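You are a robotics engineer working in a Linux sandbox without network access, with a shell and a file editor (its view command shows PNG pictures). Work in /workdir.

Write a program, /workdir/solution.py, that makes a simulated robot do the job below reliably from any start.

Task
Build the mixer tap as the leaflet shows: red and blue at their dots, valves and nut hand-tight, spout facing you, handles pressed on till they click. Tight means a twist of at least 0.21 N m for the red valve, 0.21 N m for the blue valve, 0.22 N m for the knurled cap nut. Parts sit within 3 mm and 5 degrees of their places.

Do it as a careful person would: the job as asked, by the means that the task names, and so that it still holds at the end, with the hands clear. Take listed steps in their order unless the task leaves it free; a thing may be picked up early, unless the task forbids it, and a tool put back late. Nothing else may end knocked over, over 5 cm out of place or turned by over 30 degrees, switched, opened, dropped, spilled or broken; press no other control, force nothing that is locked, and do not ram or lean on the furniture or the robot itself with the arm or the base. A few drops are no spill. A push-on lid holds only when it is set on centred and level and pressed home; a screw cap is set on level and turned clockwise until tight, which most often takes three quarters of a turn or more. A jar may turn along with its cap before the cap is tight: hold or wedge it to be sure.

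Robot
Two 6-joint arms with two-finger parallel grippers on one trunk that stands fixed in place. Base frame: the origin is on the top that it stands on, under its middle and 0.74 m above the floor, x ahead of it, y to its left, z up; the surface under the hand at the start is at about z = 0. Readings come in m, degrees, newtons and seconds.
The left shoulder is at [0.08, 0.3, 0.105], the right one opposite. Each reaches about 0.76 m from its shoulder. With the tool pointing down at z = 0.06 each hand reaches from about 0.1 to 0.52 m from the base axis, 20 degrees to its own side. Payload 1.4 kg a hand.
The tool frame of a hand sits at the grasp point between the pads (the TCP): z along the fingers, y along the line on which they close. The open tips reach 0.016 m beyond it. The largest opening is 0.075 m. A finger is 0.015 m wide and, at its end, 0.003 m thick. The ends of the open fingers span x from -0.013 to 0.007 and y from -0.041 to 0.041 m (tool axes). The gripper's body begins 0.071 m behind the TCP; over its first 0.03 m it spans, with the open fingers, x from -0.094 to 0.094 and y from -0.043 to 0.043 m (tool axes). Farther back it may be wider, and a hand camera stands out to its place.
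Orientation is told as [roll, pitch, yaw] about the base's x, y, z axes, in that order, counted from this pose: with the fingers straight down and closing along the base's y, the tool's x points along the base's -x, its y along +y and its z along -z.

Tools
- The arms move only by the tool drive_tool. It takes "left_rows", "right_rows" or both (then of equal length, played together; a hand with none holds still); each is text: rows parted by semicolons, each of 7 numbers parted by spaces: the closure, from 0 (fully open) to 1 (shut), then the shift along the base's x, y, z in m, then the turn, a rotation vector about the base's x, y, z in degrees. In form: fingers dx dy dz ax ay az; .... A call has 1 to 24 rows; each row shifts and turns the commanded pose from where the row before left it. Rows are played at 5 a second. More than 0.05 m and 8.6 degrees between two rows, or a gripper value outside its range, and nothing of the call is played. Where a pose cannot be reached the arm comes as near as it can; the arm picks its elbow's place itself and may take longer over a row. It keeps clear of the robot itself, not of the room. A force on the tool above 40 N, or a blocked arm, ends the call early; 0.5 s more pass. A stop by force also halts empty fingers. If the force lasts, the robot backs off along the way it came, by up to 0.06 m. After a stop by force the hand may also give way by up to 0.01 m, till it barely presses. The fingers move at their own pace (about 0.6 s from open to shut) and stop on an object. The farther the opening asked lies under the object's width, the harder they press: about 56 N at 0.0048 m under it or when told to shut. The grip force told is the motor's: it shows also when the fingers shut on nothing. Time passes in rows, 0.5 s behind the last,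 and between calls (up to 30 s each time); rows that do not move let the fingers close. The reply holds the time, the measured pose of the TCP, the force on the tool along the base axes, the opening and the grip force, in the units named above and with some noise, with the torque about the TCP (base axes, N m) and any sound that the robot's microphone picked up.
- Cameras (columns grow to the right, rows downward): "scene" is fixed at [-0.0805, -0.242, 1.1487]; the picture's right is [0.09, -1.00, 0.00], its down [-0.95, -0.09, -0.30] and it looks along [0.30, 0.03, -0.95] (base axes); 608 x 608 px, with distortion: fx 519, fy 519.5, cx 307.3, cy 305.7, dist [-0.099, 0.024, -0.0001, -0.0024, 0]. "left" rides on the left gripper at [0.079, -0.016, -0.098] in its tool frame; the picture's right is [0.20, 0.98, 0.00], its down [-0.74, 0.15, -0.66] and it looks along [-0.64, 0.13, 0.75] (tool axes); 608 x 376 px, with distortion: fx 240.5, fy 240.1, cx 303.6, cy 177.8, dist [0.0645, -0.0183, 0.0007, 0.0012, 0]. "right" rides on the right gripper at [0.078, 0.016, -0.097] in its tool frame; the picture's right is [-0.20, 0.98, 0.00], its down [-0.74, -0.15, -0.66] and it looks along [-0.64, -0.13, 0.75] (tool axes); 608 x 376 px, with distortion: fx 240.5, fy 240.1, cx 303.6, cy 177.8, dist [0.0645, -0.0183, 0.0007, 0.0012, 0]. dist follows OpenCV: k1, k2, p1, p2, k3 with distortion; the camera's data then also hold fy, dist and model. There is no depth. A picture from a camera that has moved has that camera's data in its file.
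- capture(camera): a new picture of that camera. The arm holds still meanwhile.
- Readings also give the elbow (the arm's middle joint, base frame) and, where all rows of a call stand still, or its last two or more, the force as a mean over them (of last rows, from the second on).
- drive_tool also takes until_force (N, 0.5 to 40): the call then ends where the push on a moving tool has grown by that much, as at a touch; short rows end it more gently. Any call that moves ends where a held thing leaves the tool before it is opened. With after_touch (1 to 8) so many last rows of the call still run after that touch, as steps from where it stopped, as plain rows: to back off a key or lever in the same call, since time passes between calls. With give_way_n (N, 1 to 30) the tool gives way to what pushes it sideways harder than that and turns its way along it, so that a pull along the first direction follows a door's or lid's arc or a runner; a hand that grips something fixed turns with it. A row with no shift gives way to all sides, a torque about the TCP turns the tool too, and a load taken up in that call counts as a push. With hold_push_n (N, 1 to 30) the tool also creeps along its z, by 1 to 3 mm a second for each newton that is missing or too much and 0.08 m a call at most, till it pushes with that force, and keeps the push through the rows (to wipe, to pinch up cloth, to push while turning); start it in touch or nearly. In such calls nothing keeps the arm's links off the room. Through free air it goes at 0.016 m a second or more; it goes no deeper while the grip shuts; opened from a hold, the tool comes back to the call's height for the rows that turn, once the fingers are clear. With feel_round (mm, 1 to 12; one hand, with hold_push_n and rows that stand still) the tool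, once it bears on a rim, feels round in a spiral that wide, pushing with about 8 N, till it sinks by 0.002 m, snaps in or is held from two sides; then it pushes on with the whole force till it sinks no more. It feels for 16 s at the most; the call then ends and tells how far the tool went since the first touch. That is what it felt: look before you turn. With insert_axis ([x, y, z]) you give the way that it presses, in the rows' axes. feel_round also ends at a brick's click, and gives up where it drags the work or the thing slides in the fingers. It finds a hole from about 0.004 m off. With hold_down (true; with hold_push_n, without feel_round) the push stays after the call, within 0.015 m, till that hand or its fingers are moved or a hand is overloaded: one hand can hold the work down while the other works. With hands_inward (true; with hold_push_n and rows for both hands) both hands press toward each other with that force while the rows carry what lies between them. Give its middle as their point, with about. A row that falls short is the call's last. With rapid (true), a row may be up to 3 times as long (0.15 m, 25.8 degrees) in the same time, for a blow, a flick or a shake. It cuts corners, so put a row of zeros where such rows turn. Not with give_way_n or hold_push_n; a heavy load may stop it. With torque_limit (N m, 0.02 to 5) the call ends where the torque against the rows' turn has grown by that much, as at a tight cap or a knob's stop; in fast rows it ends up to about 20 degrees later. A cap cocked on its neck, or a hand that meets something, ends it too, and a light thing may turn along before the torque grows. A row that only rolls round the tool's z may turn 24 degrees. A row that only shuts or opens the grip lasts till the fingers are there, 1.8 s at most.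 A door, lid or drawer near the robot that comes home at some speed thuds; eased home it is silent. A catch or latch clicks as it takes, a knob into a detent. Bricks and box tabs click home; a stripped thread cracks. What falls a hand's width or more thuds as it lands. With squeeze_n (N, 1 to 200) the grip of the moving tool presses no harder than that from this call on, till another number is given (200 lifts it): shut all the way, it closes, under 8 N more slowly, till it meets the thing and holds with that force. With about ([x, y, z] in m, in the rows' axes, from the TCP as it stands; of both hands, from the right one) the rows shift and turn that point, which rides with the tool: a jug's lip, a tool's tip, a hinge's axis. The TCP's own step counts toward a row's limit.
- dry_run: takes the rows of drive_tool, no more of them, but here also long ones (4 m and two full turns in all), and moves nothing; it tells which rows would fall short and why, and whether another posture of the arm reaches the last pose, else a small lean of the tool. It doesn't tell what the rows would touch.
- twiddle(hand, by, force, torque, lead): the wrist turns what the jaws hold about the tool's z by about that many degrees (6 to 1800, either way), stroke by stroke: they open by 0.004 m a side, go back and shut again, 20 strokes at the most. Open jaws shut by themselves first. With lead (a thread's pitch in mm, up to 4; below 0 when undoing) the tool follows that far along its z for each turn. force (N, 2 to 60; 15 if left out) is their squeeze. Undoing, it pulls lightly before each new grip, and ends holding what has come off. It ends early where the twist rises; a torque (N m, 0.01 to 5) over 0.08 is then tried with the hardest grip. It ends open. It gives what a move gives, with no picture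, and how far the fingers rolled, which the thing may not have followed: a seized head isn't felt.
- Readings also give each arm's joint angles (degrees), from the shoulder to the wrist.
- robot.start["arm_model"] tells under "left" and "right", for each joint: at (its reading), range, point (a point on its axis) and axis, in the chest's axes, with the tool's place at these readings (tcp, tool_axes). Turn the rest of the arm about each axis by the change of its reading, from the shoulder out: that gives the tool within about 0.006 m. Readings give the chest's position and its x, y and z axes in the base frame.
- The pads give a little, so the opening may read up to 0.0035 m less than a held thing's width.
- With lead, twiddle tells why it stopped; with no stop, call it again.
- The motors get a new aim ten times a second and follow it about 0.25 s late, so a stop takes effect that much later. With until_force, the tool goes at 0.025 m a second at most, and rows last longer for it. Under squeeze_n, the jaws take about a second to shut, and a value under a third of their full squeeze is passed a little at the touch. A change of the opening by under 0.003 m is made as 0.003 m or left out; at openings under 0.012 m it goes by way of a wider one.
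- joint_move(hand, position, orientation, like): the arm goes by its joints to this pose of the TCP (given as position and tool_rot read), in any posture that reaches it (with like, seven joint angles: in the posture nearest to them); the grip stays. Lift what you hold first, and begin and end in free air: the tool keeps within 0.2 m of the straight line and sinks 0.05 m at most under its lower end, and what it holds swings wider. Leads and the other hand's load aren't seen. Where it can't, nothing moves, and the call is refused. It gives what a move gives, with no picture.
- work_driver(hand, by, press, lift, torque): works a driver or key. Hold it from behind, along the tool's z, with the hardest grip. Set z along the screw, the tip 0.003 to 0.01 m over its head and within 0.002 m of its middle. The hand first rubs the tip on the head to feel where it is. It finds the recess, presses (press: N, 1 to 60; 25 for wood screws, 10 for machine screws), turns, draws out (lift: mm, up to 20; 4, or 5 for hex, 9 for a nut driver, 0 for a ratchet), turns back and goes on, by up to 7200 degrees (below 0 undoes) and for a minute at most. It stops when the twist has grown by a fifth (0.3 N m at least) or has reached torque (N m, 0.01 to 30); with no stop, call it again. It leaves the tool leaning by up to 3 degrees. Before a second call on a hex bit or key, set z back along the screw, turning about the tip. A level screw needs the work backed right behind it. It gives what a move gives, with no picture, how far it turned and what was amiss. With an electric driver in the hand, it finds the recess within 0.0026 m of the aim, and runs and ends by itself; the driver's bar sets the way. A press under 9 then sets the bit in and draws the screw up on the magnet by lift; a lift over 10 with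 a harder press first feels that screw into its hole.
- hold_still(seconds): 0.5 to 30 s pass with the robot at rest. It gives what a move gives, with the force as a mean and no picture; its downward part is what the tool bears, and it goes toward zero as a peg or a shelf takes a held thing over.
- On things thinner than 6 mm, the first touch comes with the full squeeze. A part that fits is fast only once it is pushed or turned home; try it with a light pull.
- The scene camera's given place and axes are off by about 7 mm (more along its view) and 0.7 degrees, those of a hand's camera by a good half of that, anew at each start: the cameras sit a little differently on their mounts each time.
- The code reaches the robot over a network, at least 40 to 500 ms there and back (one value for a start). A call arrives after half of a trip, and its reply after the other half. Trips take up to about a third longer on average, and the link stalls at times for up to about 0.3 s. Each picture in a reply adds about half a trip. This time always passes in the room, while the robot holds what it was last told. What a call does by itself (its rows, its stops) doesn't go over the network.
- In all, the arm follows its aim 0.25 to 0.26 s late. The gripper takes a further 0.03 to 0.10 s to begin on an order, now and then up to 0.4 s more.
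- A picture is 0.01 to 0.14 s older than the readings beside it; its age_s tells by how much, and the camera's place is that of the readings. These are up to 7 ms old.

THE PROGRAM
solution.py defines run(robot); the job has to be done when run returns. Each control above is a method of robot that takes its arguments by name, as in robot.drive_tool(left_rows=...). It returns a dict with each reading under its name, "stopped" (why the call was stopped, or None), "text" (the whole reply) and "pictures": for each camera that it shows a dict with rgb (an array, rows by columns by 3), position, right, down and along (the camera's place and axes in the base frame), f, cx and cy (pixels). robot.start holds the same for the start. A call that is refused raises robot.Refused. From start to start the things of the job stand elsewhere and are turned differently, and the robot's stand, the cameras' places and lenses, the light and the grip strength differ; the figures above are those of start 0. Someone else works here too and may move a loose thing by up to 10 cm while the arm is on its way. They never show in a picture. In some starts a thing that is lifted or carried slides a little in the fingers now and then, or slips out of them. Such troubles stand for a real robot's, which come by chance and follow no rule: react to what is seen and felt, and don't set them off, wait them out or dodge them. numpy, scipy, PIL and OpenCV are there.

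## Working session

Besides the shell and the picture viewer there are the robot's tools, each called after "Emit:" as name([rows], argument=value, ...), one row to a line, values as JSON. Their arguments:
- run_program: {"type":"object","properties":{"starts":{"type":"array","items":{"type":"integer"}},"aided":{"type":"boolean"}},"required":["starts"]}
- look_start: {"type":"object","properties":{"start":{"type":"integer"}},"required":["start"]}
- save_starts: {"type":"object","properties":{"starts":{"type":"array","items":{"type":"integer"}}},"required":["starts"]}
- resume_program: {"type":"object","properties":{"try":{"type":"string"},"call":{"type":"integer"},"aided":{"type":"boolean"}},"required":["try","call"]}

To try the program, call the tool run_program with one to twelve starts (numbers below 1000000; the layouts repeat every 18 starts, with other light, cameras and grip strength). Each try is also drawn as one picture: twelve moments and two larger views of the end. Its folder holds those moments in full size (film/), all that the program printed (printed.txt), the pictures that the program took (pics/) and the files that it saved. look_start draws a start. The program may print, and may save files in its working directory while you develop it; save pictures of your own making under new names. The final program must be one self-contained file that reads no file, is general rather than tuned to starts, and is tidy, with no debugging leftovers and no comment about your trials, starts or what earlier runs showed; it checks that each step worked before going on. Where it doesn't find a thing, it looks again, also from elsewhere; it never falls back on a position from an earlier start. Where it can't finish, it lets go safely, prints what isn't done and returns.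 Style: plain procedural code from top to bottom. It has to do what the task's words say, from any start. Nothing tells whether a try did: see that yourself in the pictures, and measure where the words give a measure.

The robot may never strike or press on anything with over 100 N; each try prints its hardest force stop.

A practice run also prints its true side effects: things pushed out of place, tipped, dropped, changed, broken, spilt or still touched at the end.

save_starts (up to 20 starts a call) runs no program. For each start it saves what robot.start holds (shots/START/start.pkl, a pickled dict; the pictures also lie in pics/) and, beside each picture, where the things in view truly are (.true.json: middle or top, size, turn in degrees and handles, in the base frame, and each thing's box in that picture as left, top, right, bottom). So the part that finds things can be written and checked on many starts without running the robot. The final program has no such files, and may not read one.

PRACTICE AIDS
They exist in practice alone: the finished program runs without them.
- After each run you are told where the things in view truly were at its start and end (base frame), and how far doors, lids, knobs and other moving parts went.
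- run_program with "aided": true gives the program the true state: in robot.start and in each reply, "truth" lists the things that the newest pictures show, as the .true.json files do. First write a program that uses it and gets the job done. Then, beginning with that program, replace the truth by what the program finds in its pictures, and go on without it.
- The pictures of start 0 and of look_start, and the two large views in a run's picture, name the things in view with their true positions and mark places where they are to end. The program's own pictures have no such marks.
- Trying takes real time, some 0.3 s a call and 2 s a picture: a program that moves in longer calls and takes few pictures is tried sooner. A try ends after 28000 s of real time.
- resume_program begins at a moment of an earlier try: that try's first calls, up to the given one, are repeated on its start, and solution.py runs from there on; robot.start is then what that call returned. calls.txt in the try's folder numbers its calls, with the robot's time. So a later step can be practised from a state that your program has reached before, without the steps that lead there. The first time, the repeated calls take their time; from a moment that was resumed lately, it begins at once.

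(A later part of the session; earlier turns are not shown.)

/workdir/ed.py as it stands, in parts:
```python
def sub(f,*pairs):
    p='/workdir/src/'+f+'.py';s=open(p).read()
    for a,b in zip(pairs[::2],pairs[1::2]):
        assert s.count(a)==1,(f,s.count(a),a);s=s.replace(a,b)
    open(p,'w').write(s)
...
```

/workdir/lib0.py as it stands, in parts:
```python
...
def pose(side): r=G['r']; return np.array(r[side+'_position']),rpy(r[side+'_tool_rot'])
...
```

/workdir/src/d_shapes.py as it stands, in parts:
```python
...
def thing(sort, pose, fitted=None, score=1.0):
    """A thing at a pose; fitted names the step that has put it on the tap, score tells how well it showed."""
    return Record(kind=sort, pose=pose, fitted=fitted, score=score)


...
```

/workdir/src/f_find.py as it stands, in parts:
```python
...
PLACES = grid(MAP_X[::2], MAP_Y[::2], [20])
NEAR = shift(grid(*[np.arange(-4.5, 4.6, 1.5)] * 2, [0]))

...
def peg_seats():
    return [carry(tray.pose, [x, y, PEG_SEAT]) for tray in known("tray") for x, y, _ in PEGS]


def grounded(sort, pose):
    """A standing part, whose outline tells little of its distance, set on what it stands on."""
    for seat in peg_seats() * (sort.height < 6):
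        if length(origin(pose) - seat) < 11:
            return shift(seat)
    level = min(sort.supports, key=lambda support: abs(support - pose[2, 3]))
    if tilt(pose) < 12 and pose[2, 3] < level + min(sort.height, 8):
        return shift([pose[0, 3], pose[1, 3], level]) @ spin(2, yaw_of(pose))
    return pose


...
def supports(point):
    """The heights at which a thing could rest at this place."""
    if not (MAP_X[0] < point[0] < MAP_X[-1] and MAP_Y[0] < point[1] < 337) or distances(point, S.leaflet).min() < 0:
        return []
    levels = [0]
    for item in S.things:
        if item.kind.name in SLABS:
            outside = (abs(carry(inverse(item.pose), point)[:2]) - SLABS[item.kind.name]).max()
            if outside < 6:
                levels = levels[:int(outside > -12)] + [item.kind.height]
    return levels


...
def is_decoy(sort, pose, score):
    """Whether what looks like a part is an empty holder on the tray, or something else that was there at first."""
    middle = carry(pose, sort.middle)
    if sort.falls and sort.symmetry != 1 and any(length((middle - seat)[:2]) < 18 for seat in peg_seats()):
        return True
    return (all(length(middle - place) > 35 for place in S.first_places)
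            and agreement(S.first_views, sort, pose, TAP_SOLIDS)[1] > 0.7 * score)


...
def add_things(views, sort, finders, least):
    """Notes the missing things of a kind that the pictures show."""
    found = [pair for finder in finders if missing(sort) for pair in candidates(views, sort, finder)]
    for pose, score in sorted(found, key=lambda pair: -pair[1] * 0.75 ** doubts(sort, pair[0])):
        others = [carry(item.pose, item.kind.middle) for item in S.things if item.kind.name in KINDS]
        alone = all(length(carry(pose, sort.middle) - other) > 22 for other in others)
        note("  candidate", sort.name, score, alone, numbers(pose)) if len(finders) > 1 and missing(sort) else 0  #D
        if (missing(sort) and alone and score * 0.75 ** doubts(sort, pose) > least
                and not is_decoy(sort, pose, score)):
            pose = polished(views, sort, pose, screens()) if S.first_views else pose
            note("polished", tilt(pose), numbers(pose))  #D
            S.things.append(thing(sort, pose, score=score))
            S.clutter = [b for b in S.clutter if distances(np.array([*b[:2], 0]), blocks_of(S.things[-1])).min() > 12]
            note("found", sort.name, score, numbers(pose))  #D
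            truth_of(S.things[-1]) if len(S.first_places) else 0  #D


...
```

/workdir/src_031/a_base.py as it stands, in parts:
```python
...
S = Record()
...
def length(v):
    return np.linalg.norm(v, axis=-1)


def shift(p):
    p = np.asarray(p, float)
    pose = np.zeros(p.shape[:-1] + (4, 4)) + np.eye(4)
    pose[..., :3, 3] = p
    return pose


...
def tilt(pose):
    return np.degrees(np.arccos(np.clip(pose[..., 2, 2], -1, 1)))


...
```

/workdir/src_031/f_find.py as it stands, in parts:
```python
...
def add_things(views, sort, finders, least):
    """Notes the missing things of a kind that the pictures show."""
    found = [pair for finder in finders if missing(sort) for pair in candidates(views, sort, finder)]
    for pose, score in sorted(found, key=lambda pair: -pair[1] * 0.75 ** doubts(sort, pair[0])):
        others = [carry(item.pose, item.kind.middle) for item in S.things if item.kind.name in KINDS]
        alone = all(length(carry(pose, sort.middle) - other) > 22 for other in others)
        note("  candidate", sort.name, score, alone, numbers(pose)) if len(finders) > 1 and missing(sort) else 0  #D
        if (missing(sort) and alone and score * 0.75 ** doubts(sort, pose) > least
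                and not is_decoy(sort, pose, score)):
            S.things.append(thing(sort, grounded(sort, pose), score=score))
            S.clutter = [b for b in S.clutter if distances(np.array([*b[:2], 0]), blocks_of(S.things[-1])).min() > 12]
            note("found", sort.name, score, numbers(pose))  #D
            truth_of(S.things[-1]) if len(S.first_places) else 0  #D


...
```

```bash
cd /workdir; cat src/a_base.py src/b_move.py
```

```text
"""Builds the mixer tap of the leaflet with the right arm.

Lengths are in mm and angles in degrees. The world frame lies on the table under the
tap's post, with y toward the red dot. A part's frame has its origin at the middle of
its foot and z along its axis. Poses are 4 x 4 matrices.
"""
import itertools
import re

import cv2
import numpy as np
from scipy.spatial.transform import Rotation


class Record:
    """A bundle of named values."""

    def __init__(self, **values):
        self.__dict__.update(values)


class Failed(Exception):
    """A step did not work out."""


S = Record()
UP = np.array([0.0, 0.0, 1.0])


# ---------------------------------------------------------------- geometry

def unit(v):
    return v / np.maximum(np.linalg.norm(v, axis=-1, keepdims=True), 1e-9)


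def length(v):
    return np.linalg.norm(v, axis=-1)


def shift(p):
    p = np.asarray(p, float)
    pose = np.zeros(p.shape[:-1] + (4, 4)) + np.eye(4)
    pose[..., :3, 3] = p
    return pose


def spin(axis, angle):
    """Turns about the x (0), y (1) or z (2) axis."""
    angle = np.radians(angle)
    i, j = (axis + 1) % 3, (axis + 2) % 3
    pose = np.zeros(np.shape(angle) + (4, 4)) + np.eye(4)
    pose[..., i, i] = pose[..., j, j] = np.cos(angle)
    pose[..., j, i] = np.sin(angle)
    pose[..., i, j] = -np.sin(angle)
    return pose


def motion(x):
    """The pose of a rotation vector followed by a shift."""
    x = np.asarray(x, float)
    pose = shift(x[..., 3:])
    pose[..., :3, :3] = Rotation.from_rotvec(x[..., :3], degrees=True).as_matrix()
    return pose


def numbers(pose):
    """The inverse of motion."""
    turn = Rotation.from_matrix(pose[..., :3, :3]).as_rotvec(degrees=True)
    return np.concatenate([turn, pose[..., :3, 3]], axis=-1)


def inverse(pose):
    return np.linalg.inv(pose)


def carry(pose, points):
    return np.asarray(points, float) @ np.swapaxes(pose[..., :3, :3], -1, -2) + (
        pose[..., None, :3, 3] if np.ndim(points) > 1 else pose[..., :3, 3])


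def origin(pose):
    return pose[..., :3, 3]


def tilt(pose):
    return np.degrees(np.arccos(np.clip(pose[..., 2, 2], -1, 1)))


def azimuth(v):
    return np.degrees(np.arctan2(v[..., 1], v[..., 0]))


def yaw_of(pose):
    return azimuth(np.array([pose[0, 0] + pose[1, 1], pose[1, 0] - pose[0, 1]]))


def wrap(angle):
    return (angle + 180) % 360 - 180


def grid(*axes):
    return np.array(list(itertools.product(*axes)), float)


# ---------------------------------------------------------------- the arm's model

DOWN = np.diag([-1.0, 1.0, -1.0, 1.0])
ARM_FOOT = shift([60, -300, 0])
LINKS = np.array([[0, 0, 0], [20, 0, 105], [0, 0, 264], [245, 0, 60], [0, 0, -74], [0, 0, 0]])
AXES = (2, 1, 1, 1, 0, 2)
SENSES = np.array([1, 1, 1, 1, -1, -1])
ZEROS = np.array([0, 0, 90, 90, 90, 0])
WRIST_TO_TOOL = shift([-44, 0, -166.25]) @ DOWN
LIMITS = np.array([[-148, -88, 2, -88, 2, -118], [173, 118, 175, 88, 178, 118]])
CAMERA_MOUNT = motion([-29.49, -36.28, 96.84, 78.7, 16.0, -98.6])

# How far the true arm may differ from its readings: joint offsets, sag per N m,
# the pose of its foot in the world, and the camera on its mount.
ERROR_SPREAD = np.array([0.01, 3, 3, 3, 3, 3, 0, 0.3, 0.4, 0.8, 0.8, 0,
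                         0.3, 0.3, 20, 200, 200, 3, 0.3, 0.3, 0.3, 2.5, 2.5, 3.5]) + 1e-4


def joint_frames(q):
    frames, pose = [], np.eye(4)
    for j in range(6):
        pose = pose @ shift(LINKS[j]) @ spin(AXES[j], SENSES[j] * (q[..., j] - ZEROS[j]))
        frames.append(pose)
    return frames


def forward(q):
    return joint_frames(q)[5] @ WRIST_TO_TOOL


def backward(pose):
    """The joint angles for a pose of the tool over the arm's foot; NaN beyond reach."""
    wrist = pose @ inverse(WRIST_TO_TOOL)
    q1 = azimuth(origin(wrist))
    m = spin(2, -q1) @ wrist
    pitch = np.arctan2(m[..., 0, 2], m[..., 2, 2])
    out = m[..., 0, 3] + 74 * np.sin(pitch) - 20
    up = m[..., 2, 3] + 74 * np.cos(pitch) - 105
    span, upper, fore = np.hypot(out, up), 264, np.hypot(245, 60)
    with np.errstate(invalid="ignore"):
        q2 = np.arctan2(out, up) - np.arccos((span**2 + upper**2 - fore**2) / (2 * span * upper))
    forearm = np.arctan2(out - upper * np.sin(q2), up - upper * np.cos(q2)) - np.arctan2(245, 60)
    angles = [np.radians(q1), q2, forearm - q2, pitch - forearm,
              np.arcsin(np.clip(m[..., 1, 2], -1, 1)), -np.arctan2(m[..., 1, 0], m[..., 1, 1])]
    return np.degrees(np.stack(angles, axis=-1)) + ZEROS


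def weight_torques(q):
    frames = joint_frames(q)
    masses = ((3, 12.0, origin(frames[2])), (4, 7.0, origin(frames[3])),
              (6, 11.0, carry(frames[5], [0, 0, -40])))
    torques = [sum(weight * np.sum(np.cross(at - origin(frames[j]), -UP) * frames[j][..., :3, AXES[j]], -1)
                   for last, weight, at in masses if j < last) for j in range(6)]
    return np.stack(torques, axis=-1) * SENSES / 1000


def arm_foot(errors):
    return shift(S.foot_guess) @ motion(errors[12:18])


def true_tool(q, errors=None):
    """Where the tool is in the world when the joints read q."""
    errors = S.errors if errors is None else errors
    return arm_foot(errors) @ forward(q + errors[:6] + errors[6:12] * weight_torques(q))


def true_mount(errors):
    return CAMERA_MOUNT @ motion(errors[18:])


def joints_for(pose):
    """What the joints must read for the tool to be at this pose in the world."""
    q = backward(inverse(arm_foot(S.errors)) @ pose) - S.errors[:6]
    return q - S.errors[6:12] * weight_torques(q - S.errors[6:12] * weight_torques(q))


def joint_margin(q):
    return np.nan_to_num(np.minimum(q - LIMITS[0], LIMITS[1] - q).min(-1), nan=-99)


def attitude(heading, lean):
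    """Fingers down, closing level, and leaning toward the heading."""
    return spin(2, heading) @ spin(1, -np.asarray(lean, float)) @ DOWN


def bearing(point):
    return azimuth(point - origin(arm_foot(S.errors)))


# ---------------------------------------------------------------- room to move

FINGER_TIP = 15.0
FINGER_BACK = [[5.5, 0.1, 14.6], [6.3, 2.5, 14.7], [6.3, 7.5, -12.6], [6.3, 13.9, -28.2], [6.3, 22.6, -48.9],
               [6.3, 26, -56], [6.3, 27, -75]]
FINGER_PAD = [[5.5, 0.1, 14.6], [-4.5, 0, 14.5], [-17.4, 0.1, 0.4], [-32.1, 1.1, -15.7], [-46.8, 2.1, -32.2],
              [-80, 2, -70]]
FINGER_BALLS = np.array(
    [[x, out, z, r] for z, out, r, xs in (
        (13.5, 1.5, 2, (-4, 0, 4)), (8, 2, 2.5, (-9, -2, 4)), (1, 2.5, 3, (-14, -5, 4)),
        (-9, 3.5, 4.5, (-21, -9, 3)), (-23, 6, 7, (-31, -16, 0)), (-41, 10, 11, (-46, -25, -4)),
        (-60, 12, 14, (-74, -50, -27, -6))) for x in xs])
HAND_BALLS = np.array(
    [[x, y, -88, 20] for x in (-76, -44, -10) for y in (-28, 0, 28)]
    + [[-44, 0, -125, 34], [-44, 0, -166, 46], [20, 12, -110, 8], [50, 16, -110, 8], [84, 16, -107, 20]])
ARM_BALLS = np.array([[0, 0, 0, 55], [60, 0, 60, 50], [150, 0, 60, 45], [245, 0, 60, 50]])
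WRIST_BALLS = np.array([[62, 0, -74, 40], [40, 0, -10, 42]])
HIGH_POSTURES = backward(shift([[280, 0, 270], [195, 0, 235], [400, 0, 250]]) @ attitude(0, [35, 24, 42]))


def block(centre, half, top, rounding=0.0, yaw=0.0):
    """An upright obstacle with a rounded rectangle for its footprint."""
    return [centre[0], centre[1], np.cos(np.radians(yaw)), np.sin(np.radians(yaw)),
            half[0] - rounding, half[1] - rounding, rounding, top]


def pillar(centre, radius, top):
    return block(centre, (radius, radius), top, radius)


def distances(points, blocks):
    """The distance from each point to each obstacle."""
    cx, cy, cos, sin, hx, hy, rounding, top = np.array(blocks, np.float32).T
    points = points.astype(np.float32)
    x, y = points[..., 0, None] - cx, points[..., 1, None] - cy
    a, b = abs(x * cos + y * sin) - hx, abs(y * cos - x * sin) - hy
    side = np.hypot(np.maximum(a, 0), np.maximum(b, 0)) + np.minimum(np.maximum(a, b), 0) - rounding
    above = points[..., 2, None] - top
    return np.hypot(np.maximum(side, 0), np.maximum(above, 0)) + np.minimum(np.maximum(side, above), 0)


def hand_balls(opening):
    fingers = [FINGER_BALLS * [1, side, 1, 1] + [0, side * opening / 2, 0, 0] for side in (1, -1)]
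    return np.concatenate(fingers + [HAND_BALLS])


def clearances(poses, balls, blocks):
    """The room between each obstacle and the balls, carried by each pose."""
    poses = np.reshape(poses, (-1, 4, 4))
    pieces = [(distances(carry(poses[i:i + 50], balls[:, :3]), blocks) - balls[:, 3:]).min(1)
              for i in range(0, len(poses), 50)]
    return np.concatenate(pieces + [np.zeros((0, len(blocks)))])


def arm_room(q, balls, blocks):
    """The room between each obstacle and the arm or the hand's balls, at each set of joint angles."""
    forearm, wrist = arm_foot(S.errors) @ np.array(joint_frames(q + S.errors[:6])[2:4])
    return np.min([clearances(true_tool(q), balls, blocks), clearances(forearm, ARM_BALLS, blocks),
                   clearances(wrist, WRIST_BALLS, blocks)], axis=0)


# ---------------------------------------------------------------- moving

def take_reading(reply):
    S.reading = reply
    pose = shift(np.array(reply["right_position"]) * 1000)
    pose[:3, :3] = Rotation.from_euler("xyz", reply["right_tool_rot"], degrees=True).as_matrix()
    told = np.delete(reply["right_joint angles"], 2)
    finer = backward(inverse(ARM_FOOT) @ pose @ DOWN)
    S.q = finer if np.all(abs(finer - told) < 1) else told
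    S.opening = reply["right_opening"] * 1000


def tool():
    return true_tool(S.q)


def row_texts(path, closure):
    poses = forward(np.array(path))
    turns = numbers(poses[1:] @ inverse(poses[:-1]))[:, :3]
    steps = np.diff(origin(poses), axis=0) / 1000
    return ["%.4f %.6f %.6f %.6f %.4f %.4f %.4f" % (closure, *step, *turn) for step, turn in zip(steps, turns)]


def drive(rows, **options):
    """Plays rows and tells whether they went to their end."""
    for i in range(0, len(rows), 24):
        try:
            take_reading(S.robot.drive_tool(right_rows=";".join(rows[i:i + 24]), **options))
        except S.robot.Refused as refusal:
            raise Failed("a move was refused: %s" % refusal)
        if S.reading["stopped"] or "out of reach" in S.reading["text"]:
            note("stopped", S.reading["stopped"], [l for l in S.reading["text"].split("\n") if "reach" in l])  #D
            return False
    return True


def play(path, **options):
    """Shifts the arm's aim along a path of joint angles."""
    return drive(row_texts(path, S.closure), **options)


def joint_line(a, b, step=28.0):
    ends = forward(np.array([a, b]))
    turn = length(numbers(ends[1] @ inverse(ends[0]))[:3])
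    count = int(max(length(origin(ends[1]) - origin(ends[0])) / step, turn / 6.5, abs(b - a).max() / 6.5)) + 1
    while True:
        path = a + (b - a) * np.linspace(0, 1, count + 1)[:, None]
        poses = forward(path)
        turns = length(numbers(poses[1:] @ inverse(poses[:-1]))[:, :3])
        if turns.max() < 8 and length(np.diff(origin(poses), axis=0)).max() < 1.5 * step:
            return path
        count += 1


def route(start, goal, balls, blocks, margin=18.0):
    """A path of joint angles that rises just as far as it must to keep clear of things."""
    best, best_room = None, -np.inf
    shares = sorted(itertools.product((0, 0.2, 0.45, 1), repeat=2), key=sum)
    for unroll, high, (a, b) in itertools.product((0, 1), HIGH_POSTURES, shares):
        corners = [start] + [q + share * (high - q) * [0, 1, 1, 1, 1, unroll]
                             for q, share in ((start, a), (goal, b)) if share] + [goal]
        fine = np.concatenate([joint_line(p, q, 12) for p, q in zip(corners, corners[1:])])
        room = arm_room(fine, balls, blocks)
        way = np.r_[0, np.cumsum(length(np.diff(origin(forward(fine)), axis=0)))][:, None]
        need = np.minimum(margin, np.minimum(room[0] + 0.2 * way, room[-1] + 0.2 * (way[-1] - way)) - 3)
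        if (room - need).min() > best_room:
            best, best_room = corners, (room - need).min()
        if best_room >= 0:
            break
    if best_room < -margin / 2:
        raise Failed("no clear way for the arm")
    return np.concatenate([joint_line(p, q) for p, q in zip(best, best[1:])])


def travel(goal):
    """Goes through free air to these joint angles."""
    for _ in range(2):
        path = route(S.q, goal, moving_balls(), obstacles() + [HEADROOM])
        went = play(np.r_[path, path[-1:]])
        check_hold()
        if went:
            return
    raise Failed("the arm was stopped on its way")


def try_travel(goal):
    try:
        travel(goal)
    except Failed:
        return False
    return True


def reachable(poses):
    """Asks the robot whether the arm can take these poses, one after the other, without meeting its body."""
    q = joints_for(np.array(poses))
    highs = [np.r_[end[0], HIGH_POSTURES[0][1:]] for end in (S.q, q[0])]
    path = np.r_[np.linspace(S.q, highs[0], 4), np.linspace(*highs, 7)[1:], np.linspace(highs[1], q[0], 5)[1:], q[1:]]
    try:
        text = S.robot.dry_run(right_rows=";".join(row_texts(path, 0.3)))["text"]
    except S.robot.Refused:
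        return True
    short = re.search(r"fall short: row ([\d, ]+)", text)
    note("dry run", text[:150]) if short else 0  #D
    return not short or int(re.findall(r"\d+", short[1])[-1]) < len(path) - len(q)


def glide(pose, step=12.0, **options):
    """Goes straight to a pose from where the tool has got to."""
    start = tool()
    way = np.r_[numbers(pose @ inverse(start))[:3], origin(pose) - origin(start)]
    count = int(max(length(way[3:]) / step, length(way[:3]) / 6)) + 1
    moves = np.linspace(0, 1, count + 1)[:, None] * way
    path = joints_for(shift(origin(start)) @ motion(moves) @ shift(-origin(start)) @ start)
    if np.isnan(path).any():
        raise Failed("a pose is out of reach")
    return play(path, **options)


def lifted(pose, height):
    return shift(height * UP) @ pose


def raised(pose, height):
    """A pose of the tool so much higher, leaning outward where the arm can't reach it otherwise."""
    pivot = shift(origin(pose)) @ spin(2, bearing(origin(pose)))
    poses = lifted(pivot @ spin(1, -np.arange(0, 31, 3)) @ inverse(pivot) @ pose, height)
    return poses[np.argmax(np.minimum(joint_margin(joints_for(poses)), 3))]


def withdraw(height):
    goal = raised(tool(), height)
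    for _ in range(2):
        if goal[2, 3] - tool()[2, 3] > 8:
            glide(goal, 10)


def nudge(way, step=12.0, **options):
    """Shifts the arm's aim, whether the tool can follow or not."""
    count = int(length(np.array(way, float)) / step) + 1
    row = "%.4f %.6f %.6f %.6f 0 0 0" % (S.closure, *(arm_foot(S.errors)[:3, :3].T @ way / count / 1000))
    return drive([row] * count, **options)


def set_opening(opening, **options):
    S.closure = float(np.clip(1 - opening / 75, 0, 1))
    play([S.q, S.q], **options)


def look():
    picture = S.robot.capture(camera="right")["pictures"]["right"]
    view = make_view(picture, S.q, S.opening)
    view.call = S.robot.count  #D
    return view
```

```bash
cd /workdir; cat src/c_see.py src/e_calib.py
```

```text
# ---------------------------------------------------------------- pictures

def make_view(picture, q, opening):
    rgb = np.ascontiguousarray(picture["rgb"], np.uint8)
    lens = np.array([[picture["f"], 0, picture["cx"]], [0, picture["fy"], picture["cy"]], [0, 0, 1]])
    view = Record(rgb=rgb, lens=lens, dist=np.array(picture["dist"], float), q=q, opening=opening,
                  image=cv2.GaussianBlur((rgb / np.float32(255)) ** 0.75 * 255, (0, 0), 0.5), edges=None)
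    pose_view(view)
    return view


def pose_view(view):
    view.tool = true_tool(view.q)
    view.eye = view.tool @ true_mount(S.errors)
    view.free = finger_mask(view)


def pixels(view, local):
    """Where points, given in the camera's frame, show in the picture; far outside if behind it."""
    depth = np.maximum(local[..., 2], 1.0)
    x, y = local[..., 0] / depth, local[..., 1] / depth
    r2 = np.minimum(x * x + y * y, 3.0)
    k1, k2, p1, p2 = view.dist[:4]
    gain = 1 + k1 * r2 + k2 * r2 * r2
    u = x * gain + 2 * p1 * x * y + p2 * (r2 + 2 * x * x)
    v = y * gain + p1 * (r2 + 2 * y * y) + 2 * p2 * x * y
    return np.stack([u, v], -1) * np.diag(view.lens)[:2] + view.lens[:2, 2]


def project(view, points):
    return pixels(view, carry(inverse(view.eye), points))


def rays(view, uv):
    flat = cv2.undistortPoints(np.asarray(uv, float).reshape(-1, 1, 2), view.lens, view.dist).reshape(-1, 2)
    return unit(np.c_[flat, np.ones(len(flat))] @ view.eye[:3, :3].T)


def on_level(view, uv, height):
    ray = rays(view, uv)
    return origin(view.eye) + ray * ((height - view.eye[2, 3]) / np.minimum(ray[:, 2:], -1e-3))


def sample(image, uv, how=cv2.INTER_LINEAR):
    flat = np.asarray(uv, np.float32).reshape(-1, 2)
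    padded = np.resize(flat, (len(flat) // 1024 + 1, 1024, 2))
    values = cv2.remap(image, padded, None, how).reshape((-1,) + image.shape[2:])
    return values[:len(flat)].reshape(uv.shape[:-1] + image.shape[2:])


def is_free(view, uv):
    return sample(view.free, uv, cv2.INTER_NEAREST) > 0


def finger_points(opening, side, points):
    return np.array(points, float) * [1, side, 1] + [0, side * opening / 2, 0]


def finger_mask(view):
    """Marks the part of the picture that the gripper leaves free."""
    free = np.zeros(view.rgb.shape[:2], np.uint8)
    free[3:262, 3:-3] = 1
    camera = inverse(view.eye) @ view.tool
    for side in (1, -1):
        back = finger_points(view.opening, side, FINGER_BACK)
        pad = finger_points(view.opening, side, FINGER_PAD)
        outline = pixels(view, carry(camera, np.r_[back[::-1], pad])).round().astype(np.int32)
        cv2.fillPoly(free, [outline], 0)
        cv2.polylines(free, [outline], True, 0, 5)
    return free


# ---------------------------------------------------------------- outlines of things

def rim(radius, height, centre=(0, 0), start=0, end=360):
    count = int(np.clip(radius * (end - start) / 130, 4 + (end - start) / 40, 48))
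    angle = np.radians(start + (np.arange(count) + 0.5) * (end - start) / count)
    cos, sin = np.cos(angle), np.sin(angle)
    return np.c_[centre[0] + radius * cos, centre[1] + radius * sin, height + 0 * cos, -sin, cos, 0 * cos]


def line(*corners, step=4.0):
    pieces = []
    for a, b in zip(np.array(corners[:-1], float), np.array(corners[1:], float)):
        count = max(int(length(b - a) / step), 1)
        share = (np.arange(count)[:, None] + 0.5) / count
        pieces.append(np.c_[a + share * (b - a), np.tile(unit(b - a), (count, 1))])
    return np.concatenate(pieces)


def bar(a, b, radius, bore=0.0):
    return [*a, *b, radius, bore]


def rod(radius, low, high, centre=(0, 0), bore=0.0):
    return bar((*centre, low), (*centre, high), radius, bore)


def shape(edges, rods=(), solids=(), soft=()):
    """Sharp edges, cylinders whose sides show, and cylinders that only hide what is behind them.

    Soft edges show only where they stand against the background.
    """
    sides = [np.c_[piece, np.full(len(piece), way * r[6])] for r in rods for way in (1, -1)
             for piece in [line(r[:3], r[3:6], step=2.5)]]
    edges = [np.c_[edge, np.full(len(edge), flag)] for flag, group in enumerate((edges, soft)) for edge in group]
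    return Record(edges=np.concatenate(edges), sides=np.concatenate(sides + [np.zeros((0, 7))]),
                  solids=np.array(list(rods) + list(solids), float).reshape(-1, 8))


def moved_lines(lines, pose):
    return np.c_[carry(pose, lines[:, :3]), lines[:, 3:6] @ pose[:3, :3].T, lines[:, 6:]]


def moved_solids(solids, pose):
    return np.c_[carry(pose, solids[:, :3]), carry(pose, solids[:, 3:6]), solids[:, 6:]]


def hidden(points, eye, solids, skin=0.3):
    """Which points lie behind one of the cylinders, as seen from the eye."""
    axis = unit(solids[:, 3:6] - solids[:, :3])
    height = length(solids[:, 3:6] - solids[:, :3])
    start = points[:, None] - solids[:, :3]
    way = (eye - points)[:, None]
    start_z, way_z = (start * axis).sum(2), (way * axis).sum(2) + 1e-9
    a = (way * way).sum(2) - way_z**2 + 1e-9
    b = (start * way).sum(2) - start_z * way_z
    c = (start * start).sum(2) - start_z**2
    square = b * b - a * (c - (solids[:, 6] - skin) ** 2)
    root = np.sqrt(np.maximum(square, 0))
    low, high = (skin - start_z) / way_z, (height - skin - start_z) / way_z
    enter = np.maximum(np.maximum((-b - root) / a, np.minimum(low, high)), 0)
    leave = np.minimum(np.minimum((-b + root) / a, np.maximum(low, high)), 1)
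    widest = np.maximum((a * enter + 2 * b) * enter, (a * leave + 2 * b) * leave) + c
    return ((square > 0) & (leave > enter) & (widest >= (solids[:, 7] + skin) ** 2 * (solids[:, 7] > 0))).any(1)


def outline(form, eye):
    """The points and directions of a shape's edges that face an eye given in the shape's frame."""
    middle, axis, radius = form.sides[:, :3], form.sides[:, 3:6], form.sides[:, 6:]
    toward = eye - middle
    toward -= axis * (toward * axis).sum(1, keepdims=True)
    near = np.minimum(abs(radius) / length(toward)[:, None], 0.99)
    side = abs(radius) * near * unit(toward) + radius * np.sqrt(1 - near**2) * np.cross(axis, unit(toward))
    points, ways = np.r_[form.edges[:, :3], middle + side], np.r_[form.edges[:, 3:6], axis]
    shown = ~hidden(points, eye, form.solids)
    soft = np.flatnonzero(form.edges[:, 6])
    shown[soft] &= ~hidden(points[soft], 2 * points[soft] - eye, form.solids)
    return points[shown], ways[shown]


def seen_outline(view, form, pose, screens):
    """The same in the world, without what the fingers or the screening cylinders hide."""
    points, ways = outline(form, origin(inverse(pose) @ view.eye))
    points, ways = carry(pose, points), ways @ pose[:3, :3].T
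    shown = is_free(view, project(view, points))
    if screens is not None and len(screens):
        shown[shown] = ~hidden(points[shown], origin(view.eye), screens)
    return points[shown], ways[shown]


def normals(view, points, ways):
    uv = project(view, points)
    along = unit(project(view, points + 0.1 * ways) - uv)
    return uv, along[..., ::-1] * [1, -1]


def edge_map(view):
    """Strength and doubled direction of the picture's edges, sharp and blurred."""
    if view.edges is None:
        gx, gy = (cv2.Sobel(view.image, cv2.CV_32F, *d, scale=1 / 8) for d in ((1, 0), (0, 1)))
        xx, yy, xy = (gx * gx).sum(2), (gy * gy).sum(2), (gx * gy).sum(2)
        field = np.dstack([xx - yy, 2 * xy]) / (xx + yy + 90)[..., None] * view.free[..., None]
        view.edges = field.astype(np.float32)
    return view.edges


def edge_scores(view, points, ways):
    """How well each point of an outline lies on an edge, from -1 to 1."""
    uv, n = normals(view, points, ways)
    field = sample(edge_map(view), uv)
    return field[..., 0] * (n[..., 0] ** 2 - n[..., 1] ** 2) + field[..., 1] * 2 * n[..., 0] * n[..., 1]


def pose_scores(view, form, poses, screens=None):
    """How well the picture's edges bear out each of some poses that lie near the middle one."""
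    middle = poses[len(poses) // 2]
    points, ways = seen_outline(view, form, middle, screens)
    if len(points) < 8:
        return 1e-9 * (np.arange(len(poses)) == len(poses) // 2)
    stride = len(points) // 150 + 1
    moves = poses @ inverse(middle)
    ways = ways[::stride] @ np.swapaxes(moves[:, :3, :3], 1, 2)
    return edge_scores(view, carry(moves, points[::stride]), ways).mean(1)


def best_pose(view, form, poses, screens=None):
    scores = pose_scores(view, form, poses, screens)
    return poses[scores.argmax()], scores.max()


def blurred(view, amount):
    return Record(**{**vars(view), "edges": cv2.GaussianBlur(edge_map(view), (0, 0), amount)})


def nearest_edges(view, uv, normal, reach):
    """The distance along each normal to the picture's edge, and that edge's weight."""
    steps = np.arange(-reach - 0.5, reach + 0.51, 0.25)
    profile = sample(view.image, uv[:, None] + steps[:, None] * normal[:, None], cv2.INTER_CUBIC)
    slope, steps = length(profile[:, 4:] - profile[:, :-4]), steps[2:-2]
    best = (slope * np.exp(-0.5 * (steps / reach) ** 2)).argmax(1)
    strength = slope[np.arange(len(best)), best]
    found = (best > 0) & (best < len(steps) - 1) & (strength > 7)
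    return steps[best], found * np.minimum(strength / 22, 1)


def fit(views, form, pose, spread, pivot=None, screens=None, prior=None, reaches=(4, 3, 2.5, 2, 1.5, 1.5)):
    """Moves a pose until the shape's outline lies on the edges in the pictures.

    spread tells how far it may turn about and shift along the pivot's axes from the prior pose.
    """
    prior = pose if prior is None else prior
    pivot = shift(origin(prior)) if pivot is None else pivot
    x = numbers(inverse(pivot) @ pose @ inverse(prior) @ pivot)
    stiffness = np.diag(1 / np.array(spread, float) ** 2)
    for reach in reaches:
        information, pull, matched, count = np.zeros((6, 6)), -stiffness @ x, 0.0, 0
        nudges = pivot @ motion(x + 0.01 * np.eye(6)) @ inverse(pivot @ motion(x))
        for view in views:
            points, ways = seen_outline(view, form, pose, screens)
            if len(points) < 4:
                continue
            uv, normal = normals(view, points, ways)
            gap, weight = nearest_edges(view, uv, normal, reach)
            slopes = ((project(view, carry(nudges, points)) - uv) * normal).sum(2) / 0.01
            matched += np.sum(weight * (abs(gap) < 0.8))
            count += len(points)
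            weight = weight / (1 + (3 * gap / reach) ** 2) / 0.6
            information += (slopes * weight) @ slopes.T
            pull += slopes @ (weight * gap)
        x = x + np.linalg.solve(information + stiffness, pull)
        pose = pivot @ motion(x) @ inverse(pivot) @ prior
    return Record(pose=pose, x=x, information=information, match=matched / max(count, 1), count=count)


# ---------------------------------------------------------------- finding the tap, and the arm's errors

def colour_mask(view, colour):
    r, g, b = np.moveaxis(cv2.GaussianBlur(view.rgb, (0, 0), 0.8).astype(np.float32), 2, 0)
    if colour == "red":
        return (r > 2.0 * g + 8) & (r > 1.9 * b + 8) & (g < 1.6 * b + 15) & (view.free > 0)
    return (b > 1.7 * r + 10) & (b > 1.3 * g + 5) & (view.free > 0)


def blobs(mask, least=12):
    """The middle and the area in pixels of each patch of a mask."""
    _, _, stats, middles = cv2.connectedComponentsWithStats(mask.astype(np.uint8))
    keep = np.flatnonzero(stats[1:, 4] >= least) + 1
    return middles[keep], stats[keep, 4]


def patch_radius(view, uv, area, point):
    """The radius of a level disc at the point that would fill this many pixels."""
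    corners = project(view, point + np.eye(3)) - project(view, point)
    return np.sqrt(area / np.pi / max(abs(np.linalg.det(corners[:2, :2])), 1e-6))


def tap_poses(view, red_ray, blue_ray):
    """Poses of the tap, a little tilted in all ways, that put its dots on these rays."""
    tilts = motion(np.c_[grid(np.arange(-8, 8.1, 1), np.arange(-8, 8.1, 1)), np.zeros((289, 4))])
    red, blue = (ray / -(tilts[:, :3, 2] @ ray)[:, None] for ray in (red_ray, blue_ray))
    scale = length(DOTS[0] - DOTS[1]) / length(red - blue)[:, None]
    poses = tilts @ spin(2, azimuth(np.einsum("nji,nj->ni", tilts[:, :3, :3], red - blue)) - 90)
    poses[:, :3, 3] = origin(view.eye) + red * scale - carry(poses, DOTS[0])
    return poses


def find_tap(view):
    """Fits the tap where a red and a blue dot show at the right distance from each other."""
    dots = {}
    for colour in ("red", "blue"):
        dots[colour] = []
        for uv, area in zip(*blobs(colour_mask(view, colour))):
            point = on_level(view, uv, PLATE_TOP)[0]
            if 4 < patch_radius(view, uv, area, point) < 10:
                dots[colour].append((point, rays(view, uv)[0]))
    best = None
    for (red, red_ray), (blue, blue_ray) in itertools.product(dots["red"], dots["blue"]):
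        if 55 < length(red - blue) < 105:
            pose, _ = best_pose(view, TAP, tap_poses(view, red_ray, blue_ray))
            found = fit([view], TAP, pose, [3, 3, 3, 5, 5, 5])
            note("tap", found.match, found.count, numbers(found.pose))  #D
            if found.match > 0.5 and found.count > 120 and (best is None or found.match > best.match):
                best = found
    return best


def camera_slopes(q, errors):
    """The camera's poses, and how the world seems to move in them as each error grows."""
    eye = true_tool(q, errors) @ true_mount(errors)
    others = [true_tool(q, e) @ true_mount(e) for e in errors + 1e-3 * np.diag(ERROR_SPREAD)]
    return eye, np.stack([numbers(other @ inverse(eye)) for other in others], axis=-1) / 1e-3


def add_sighting(view, found):
    """Keeps where the camera stood by the tap's outline, and how surely."""
    to_pivot = shift(origin(found.pose) - found.x[3:])
    lever = np.stack([numbers(inverse(to_pivot) @ motion(x) @ to_pivot) for x in 1e-3 * np.eye(6)], 1) / 1e-3
    covariance = np.linalg.inv(lever.T @ found.information @ lever + 1e-3 * np.eye(6))
    covariance += np.diag([0.05, 0.05, 0.05, 0.25, 0.25, 0.25]) ** 2
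    S.sightings.append((view.q, inverse(found.pose) @ view.eye, np.linalg.inv(np.linalg.cholesky(covariance))))


def solve_errors():
    """The arm's errors that best explain all sightings of the tap; returns their covariance."""
    q, eyes, weights = (np.array(column) for column in zip(*S.sightings))
    for _ in range(5):
        eye, slopes = camera_slopes(q, S.errors)
        misses = (weights @ numbers(eyes @ inverse(eye))[..., None])[..., 0]
        trust = 1 / np.sqrt(1 + (length(misses) / max(4, 2 * np.median(length(misses)))) ** 2)
        rows = np.r_[(weights @ slopes * trust[:, None, None]).reshape(-1, 24), S.error_weights]
        wanted = np.r_[(misses * trust[:, None]).ravel(), S.error_weights @ ((S.error_prior - S.errors) / ERROR_SPREAD)]
        S.errors = S.errors + ERROR_SPREAD * np.linalg.lstsq(rows, wanted, rcond=None)[0]
    note("misses", length(misses), "\n errors", S.errors)  #D
    return np.linalg.inv(rows.T @ rows)


def measure_mount(views):
    """Finds how the camera sits on its mount from the outline of the open fingers."""
    still = Record(**vars(views[0]))
    still.image = np.median([view.image for view in views], axis=0).astype(np.float32)
    still.free, still.edges, still.eye = np.ones_like(still.free), None, np.eye(4)
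    form = shape([line(*finger_points(still.opening, side, points), step=1.5)
                  for side in (1, -1) for points in (FINGER_BACK[:5], FINGER_PAD[:5])])
    offsets = grid(np.arange(-8, 8.1, 0.8), np.arange(-8, 8.1, 0.8), np.arange(-15, 15.1, 1.5))
    nominal = inverse(CAMERA_MOUNT)
    pose, _ = best_pose(blurred(still, 1.5), form, shift(offsets) @ nominal)
    found = fit([still], form, pose, ERROR_SPREAD[18:], pivot=np.eye(4), prior=nominal)
    note("mount", found.match, found.count, -found.x)  #D
    if found.match < 0.5:
        return False
    S.error_prior[18:] = numbers(inverse(motion(found.x)))
    scaled = found.information / 4 * np.outer(ERROR_SPREAD[18:], ERROR_SPREAD[18:])
    S.error_weights[18:, 18:] = np.linalg.cholesky(scaled + np.eye(6)).T
    return True


def lookouts():
    """Joint angles, high over the table, from which the hand may take a picture."""
    azimuths, out, height, lean, bank, roll = grid(
        np.arange(-90, 91, 15), (100, 160, 220, 280, 340, 400, 460), (150, 190, 230), (-8, 3, 14, 25, 36),
        (-14, 0, 14), (-100, -50, 0, 50, 100)).T
    poses = spin(2, azimuths) @ shift(np.c_[out, 0 * out, height]) @ spin(1, -lean) @ spin(0, bank) @ spin(2, roll) @ DOWN
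    poses = shift(origin(arm_foot(S.errors))) @ poses
    q = joints_for(poses)
    keep = (joint_margin(q) > 6) & (abs(q[:, 0]) < 75) & ((bank == 0) | (np.arange(len(q)) % 7 == 0))
    return q[keep][arm_room(q[keep], hand_balls(75)[::-2], obstacles()).min(1) > 25]


def in_sight(q, points):
    """Which points the camera would see past the fingers from each of these joint angles, and from how far."""
    eyes = true_tool(q) @ true_mount(S.errors)
    local = carry(inverse(eyes), points)
    free = cv2.erode(S.open_view.free, np.ones((21, 21), np.uint8), borderValue=0)
    return sample(free, pixels(S.open_view, local), cv2.INTER_NEAREST) > 0, length(local), eyes


def raise_hands():
    """Lifts both hands clear of everything; the left one then stays out of the way."""
    rows = {}
    for side, swing in (("left", 15), ("right", 0)):
        start = np.delete(S.reading[side + "_joint angles"], 2)
        begin = forward(start)
        poses = [shift(origin(begin) + [out, 0, up]) @ attitude(start[0], lean)
                 for out, up, lean in ((0, 14, 1), (2, 30, 6), (4, 50, 13), (0, 72, 20), (-15, 95, 25), (-40, 110, 27))]
        path = [start, *backward(np.array(poses))]
        path += [path[-1] + [swing * share, 0, 0, 0, 0, 0] for share in (0.33, 0.67, 1, 1)]
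        rows[side + "_rows"] = ";".join(row_texts(path, 0))
    take_reading(S.robot.drive_tool(**rows))
    if S.reading["stopped"]:
        raise Failed("the hands could not be raised")


def first_sight_of_tap():
    for out, height, lean, swing in [(*place, swing) for place in ((190, 205, 17), (270, 205, 18))
                                     for swing in (15, -8, 38)]:
        goal = backward(spin(2, swing) @ shift([out, 0, height]) @ attitude(0, lean))
        path = joint_line(S.q, goal)
        play(np.r_[path, path[-1:], path[-1:]])
        view = look()
        found = find_tap(view)
        if found:
            add_sighting(view, found)
            S.foot_guess = S.foot_guess - origin(found.pose) * [1, 1, 0]
            return view
    raise Failed("the tap was not found")


def calibrate():
    """Finds the tap and looks at it from many postures to learn where the hand truly is."""
    S.foot_guess, S.errors, S.sightings = origin(ARM_FOOT), np.zeros(24), []
    S.error_prior, S.error_weights = np.zeros(24), np.eye(24)
    S.open_view = first_sight_of_tap()
    views = [S.open_view]
    covariance = solve_errors()
    q = lookouts()
    marks = np.r_[DOTS, [[x, y, PLATE_TOP] for x in (-27, 27) for y in (-100, -40, 40, 100)],
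                  [[0, 76, BOSS_TOP], [0, -76, BOSS_TOP], [0, 0, STUD_TOP]]]
    seen, distance, eyes = in_sight(q, marks)
    clear_dots = np.array([not hidden(DOTS, origin(eye), TAP.solids, -7).any() for eye in eyes])
    steep = (eyes[:, 2, 3] - PLATE_TOP) / distance[:, :2].max(1) > 0.55
    q = q[seen[:, :2].all(1) & (seen.mean(1) > 0.75) & (distance[:, :2].max(1) < 310) & clear_dots & steep]
    slopes = camera_slopes(q, S.errors)[1] / np.array([0.1, 0.1, 0.1, 0.4, 0.4, 0.4])[:, None]
    note("calibration views", len(q))  #D
    while len(S.sightings) < 12 and len(views) < 24 and len(q):
        gain = np.linalg.slogdet(np.eye(6) + slopes @ covariance @ np.swapaxes(slopes, 1, 2))[1]
        strain = abs(q - S.q).max(1)
        best = np.argmax(gain - strain * (0.4 if len(S.sightings) < 2 else 0.012) - 99 * (strain < 15))
        goal, q, slopes = q[best], np.delete(q, best, 0), np.delete(slopes, best, 0)
        if not try_travel(goal):
            continue
        views.append(look())
        found = find_tap(views[-1])
        if found:
            add_sighting(views[-1], found)
            covariance = solve_errors()
        if len(views) == 5 and measure_mount(views):
            covariance = solve_errors()
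    if len(S.sightings) < 7 or not measure_mount(views):
        raise Failed("the hand's camera could not be calibrated")
    solve_errors()
    for view in views:
        pose_view(view)
    return views
```

```bash
cd /workdir; cat > e10.py <<'EOF'
from ed import *
sub('f_find.py','''            S.things.append(thing(sort, pose, score=score))
''','''            S.things.append(thing(sort, grounded(sort, pose), score=score))
''',
'''if tilt(pose) < 12 and pose[2, 3] < level''','''if tilt(pose) < 11 and pose[2, 3] < level''',
'''    if sort.falls and sort.symmetry != 1 and any(length((middle - seat)[:2]) < 18 for seat in peg_seats()):
        return True
''','''    if sort.falls and sort.symmetry != 1 and any(length((middle - seat)[:2]) < 18 for seat in peg_seats()):
        return True
    if sort.falls and S.first_views and middle[1] > OTHER_KIT - 20:
        return True
''',
'''MAP_Y[0] < point[1] < 337)''','''MAP_Y[0] < point[1] < OTHER_KIT)''',
'''NEAR = shift(''','''OTHER_KIT = 337  # the y beyond which things belong to the kit next to this one
NEAR = shift(''')
EOF
python e10.py; export OMP_NUM_THREADS=1 OPENBLAS_NUM_THREADS=1; time PLAN=1 python ds.py 031,030 shroud,nut,handle,spout,valve
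```

```text
56 1139 blue handle true [82. -286.   16.] tilt 63 | err [-0.3 -0.9 -0.1] tilt 62 score 0.47 8s | move cost 11 grip 2 lean 25 slack 0 to tilt 0 3s
58 1299 blue handle true [-2. -174.   16.] tilt 63 | err [0.6 -0.1 -0.5] tilt 63 score 0.43 8s | move cost 15 grip 2 lean -30 slack 0 to tilt 0 4s
59 1043 red handle  true [96. -258.   16.] tilt 63 | err [-1.   0.5  2.3] tilt 62 score 0.34 8s | move cost 36 grip 2 lean 80 slack 0 to tilt 63 8s
59 1194 blue handle true [-46. -199.   14.] tilt 0 | err [-0.2 -0.3  0.1] tilt 1 score 0.43 13s | direct cost 2 grip 0 lean 20 slack 0 to tilt 0 0s
61 1713 red handle  true [64. -219.   14.] tilt 0 | err [1.1 0.1 1.4] tilt 3 score 0.42 11s | direct cost 2 grip 0 lean 25 slack 0 to tilt 0 0s
61 1808 blue handle true [-94. -269.   16.] tilt 63 | err [1.  0.8 1.4] tilt 62 score 0.44 10s | move cost 12 grip 2 lean -20 slack 0 to tilt 0 3s
62 1529 blue handle true [0. -197.   14.] tilt 0 | err [-0.  -0.7  0.6] tilt 0 score 0.43 11s | direct cost 2 grip 0 lean 20 slack 0 to tilt 0 0s
64 1171 blue handle true [82. -208.   14.] tilt 0 | err [0.2 -0.1  1.8] tilt 1 score 0.45 17s | direct cost 2 grip 0 lean 20 slack 0 to tilt 0 0s
45  113 nut         true [-52.  36.  17.] tilt 89 | err [-258.4   22.7    8.4] tilt 94 score 0.30 9s | NO PLAN 47s
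46  735 nut         true [-204. -252.   11.] tilt 0 | err [0.7 0.5 0.6] tilt 1 score 0.55 8s | direct cost 4 grip 0 lean 15 slack 0 to tilt 0 0s
59  814 nut         true [-146. -236.   11.] tilt 0 | err [-0.1  0.8  0.8] tilt 3 score 0.50 7s | direct cost 3 grip 0 lean 15 slack 0 to tilt 0 0s
60 1571 nut         true [-171. -135.   11.] tilt 0 | err [-0.5  0.   2.1] tilt 0 score 0.55 15s | direct cost 3 grip 0 lean 15 slack 0 to tilt 0 0s
61 1444 nut         true [-108. -218.   11.] tilt 0 | err [1.8 0.7 1.4] tilt 2 score 0.60 10s | direct cost 3 grip 0 lean 15 slack 0 to tilt 0 0s
62 1221 nut         true [-78. -94.  11.] tilt 0 | err [0.  -0.3  0.7] tilt 1 score 0.48 10s | direct cost 4 grip 0 lean 20 slack 0 to tilt 0 0s
64  902 nut         true [-108. -232.   11.] tilt 0 | err [-0.7 -0.2  0.4] tilt 1 score 0.62 17s | direct cost 3 grip 0 lean 15 slack 0 to tilt 0 0s
56  472 shroud      true [-4. -213.   23.] tilt 0 | err [0.  0.4 1.4] tilt 2 score 0.57 11s | direct cost 2 grip 0 lean 20 slack 0 to tilt 0 0s
57  379 shroud      true [51. -276.   22.] tilt 92 | err [-0.3  0.2  2.5] tilt 91 score 0.51 16s | direct cost 12 grip 0 lean 70 slack 0 to tilt 0 0s
58  491 shroud      true [61. -139.   29.] tilt 19 | err [0.7  1.5 -0.1] tilt 18 score 0.41 9s | direct cost 3 grip 0 lean 20 slack 0 to tilt 0 0s
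59  551 shroud      true [-119. -295.   23.] tilt 0 | err [-1.5  0.5  0.2] tilt 2 score 0.56 11s | direct cost 3 grip 0 lean 35 slack 0 to tilt 0 0s
60  900 shroud      true [-93. -283.   23.] tilt 180 | err [-0.2 -0.4  0.4] tilt 178 score 0.52 16s | move cost 16 grip 0 lean -140 slack 0 to tilt 105 16s
61  613 shroud      true [159. -39.  22.] tilt 92 | err [1.4  0.8 -0.3] tilt 92 score 0.51 11s | move cost 9 grip 0 lean 115 slack 0 to tilt 90 18s
63  503 shroud      true [167. -154.   22.] tilt 92 | err [2.3 -0.1  0.1] tilt 90 score 0.58 12s | move cost 15 grip 1 lean 110 slack 0 to tilt 90 20s
64  442 shroud      true [58. -324.   22.] tilt 92 | err [0.9 -1.4 -0.1] tilt 92 score 0.58 11s | move cost 15 grip 2 lean -155 slack 0 to tilt 90 20s
40  625 spout       true [94. -82.  23.] tilt 96 | err [-1.  -0.6 -0.5] tilt 96 score 0.66 92s | move cost 26 grip 2 lean 95 slack 0 to tilt 90 14s
61 1069 spout       true [64. -54.  44.] tilt 58 | NOT FOUND 94s
62 1050 spout       true [108. -18.  24.] tilt 90 | err [3.4 -0.5 -1.7] tilt 91 score 0.54 92s | move cost 23 grip 1 lean 100 slack 0 to tilt 90 14s
63  933 spout       true [88. 28. 32.] tilt 19 | err [74.  -246.7  -11.2] tilt 63 score 0.32 98s | direct cost 15 grip 1 lean -20 slack 0 to tilt 0 10s
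65 1338 spout       true [89. 31. 23.] tilt 104 | err [-1.   0.4 -1.9] tilt 105 score 0.45 88s | move cost 29 grip 2 lean 115 slack 0 to tilt 90 13s
56  219 red valve   true [-114.   70.   16.] tilt 90 | err [-0.3  0.1 -1. ] tilt 90 score 0.54 4s | direct cost 6 grip 0 lean 55 slack 0 to tilt 0 0s
58  306 blue valve  true [-163.   29.   16.] tilt 90 | err [-0.   0.1 -0.9] tilt 90 score 0.50 4s | direct cost 8 grip 0 lean -50 slack 0 to tilt 0 0s
59  200 red valve   true [-49. 309.  17.] tilt 86 | err [2.1  2.8 -1.1] tilt 86 score 0.50 5s | direct cost 7 grip 0 lean -45 slack 0 to tilt 0 0s
60  699 blue valve  true [28. -203.   15.] tilt 90 | err [0.2 -0.5 -0.9] tilt 91 score 0.43 4s | direct cost 9 grip 0 lean -60 slack 0 to tilt 0 0s
61  299 red valve   true [-121.    0.   16.] tilt 90 | err [0.5 -0.6 -0.1] tilt 90 score 0.55 5s | direct cost 6 grip 0 lean 50 slack 0 to tilt 0 0s
61  460 blue valve  true [-56. 209.  26.] tilt 90 | err [0.7 -1.3 -1.3] tilt 90 score 0.51 4s | direct cost 5 grip 0 lean -40 slack 0 to tilt 0 0s
62  429 red valve   true [-23. 272.  41.] tilt 0 | err [0.  -1.   0.4] tilt 1 score 0.61 8s | direct cost 2 grip 0 lean 25 slack 0 to tilt 0 0s
62  591 blue valve  true [-111.  145.   16.] tilt 90 | err [0.4 -0.  -0.8] tilt 91 score 0.49 7s | direct cost 6 grip 0 lean -45 slack 0 to tilt 0 0s
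65  229 red valve   true [-103.  103.   16.] tilt 90 | err [1.1 -0.8 -0.5] tilt 90 score 0.43 5s | direct cost 6 grip 0 lean -45 slack 0 to tilt 0 0sTraceback (most recent call last):
  File "/workdir/e10.py", line 2, in <module>
    sub('f_find.py','''            S.things.append(thing(sort, pose, score=score))
    ~~~^^^^^^^^^^^^^^^^^^^^^^^^^^^^^^^^^^^^^^^^^^^^^^^^^^^^^^^^^^^^^^^^^^^^^^^^^^^
    ''','''            S.things.append(thing(sort, grounded(sort, pose), score=score))
    ^^^^^^^^^^^^^^^^^^^^^^^^^^^^^^^^^^^^^^^^^^^^^^^^^^^^^^^^^^^^^^^^^^^^^^^^^^^^^^^^^^
    ...<10 lines>...
    '''NEAR = shift(''','''OTHER_KIT = 337  # the y beyond which things belong to the kit next to this one
    ^^^^^^^^^^^^^^^^^^^^^^^^^^^^^^^^^^^^^^^^^^^^^^^^^^^^^^^^^^^^^^^^^^^^^^^^^^^^^^^^^^^^^^^^^^^^^^^^^^^^^^
    NEAR = shift(''')
    ^^^^^^^^^^^^^^^^^
  File "/workdir/ed.py", line 2, in sub
    p='/workdir/src/'+f+'.py';s=open(p).read()
                                ~~~~^^^
FileNotFoundError: [Errno 2] No such file or directory: '/workdir/src/f_find.py.py'

real	8m33.835s
user	16m18.725s
sys	0m1.276s
```

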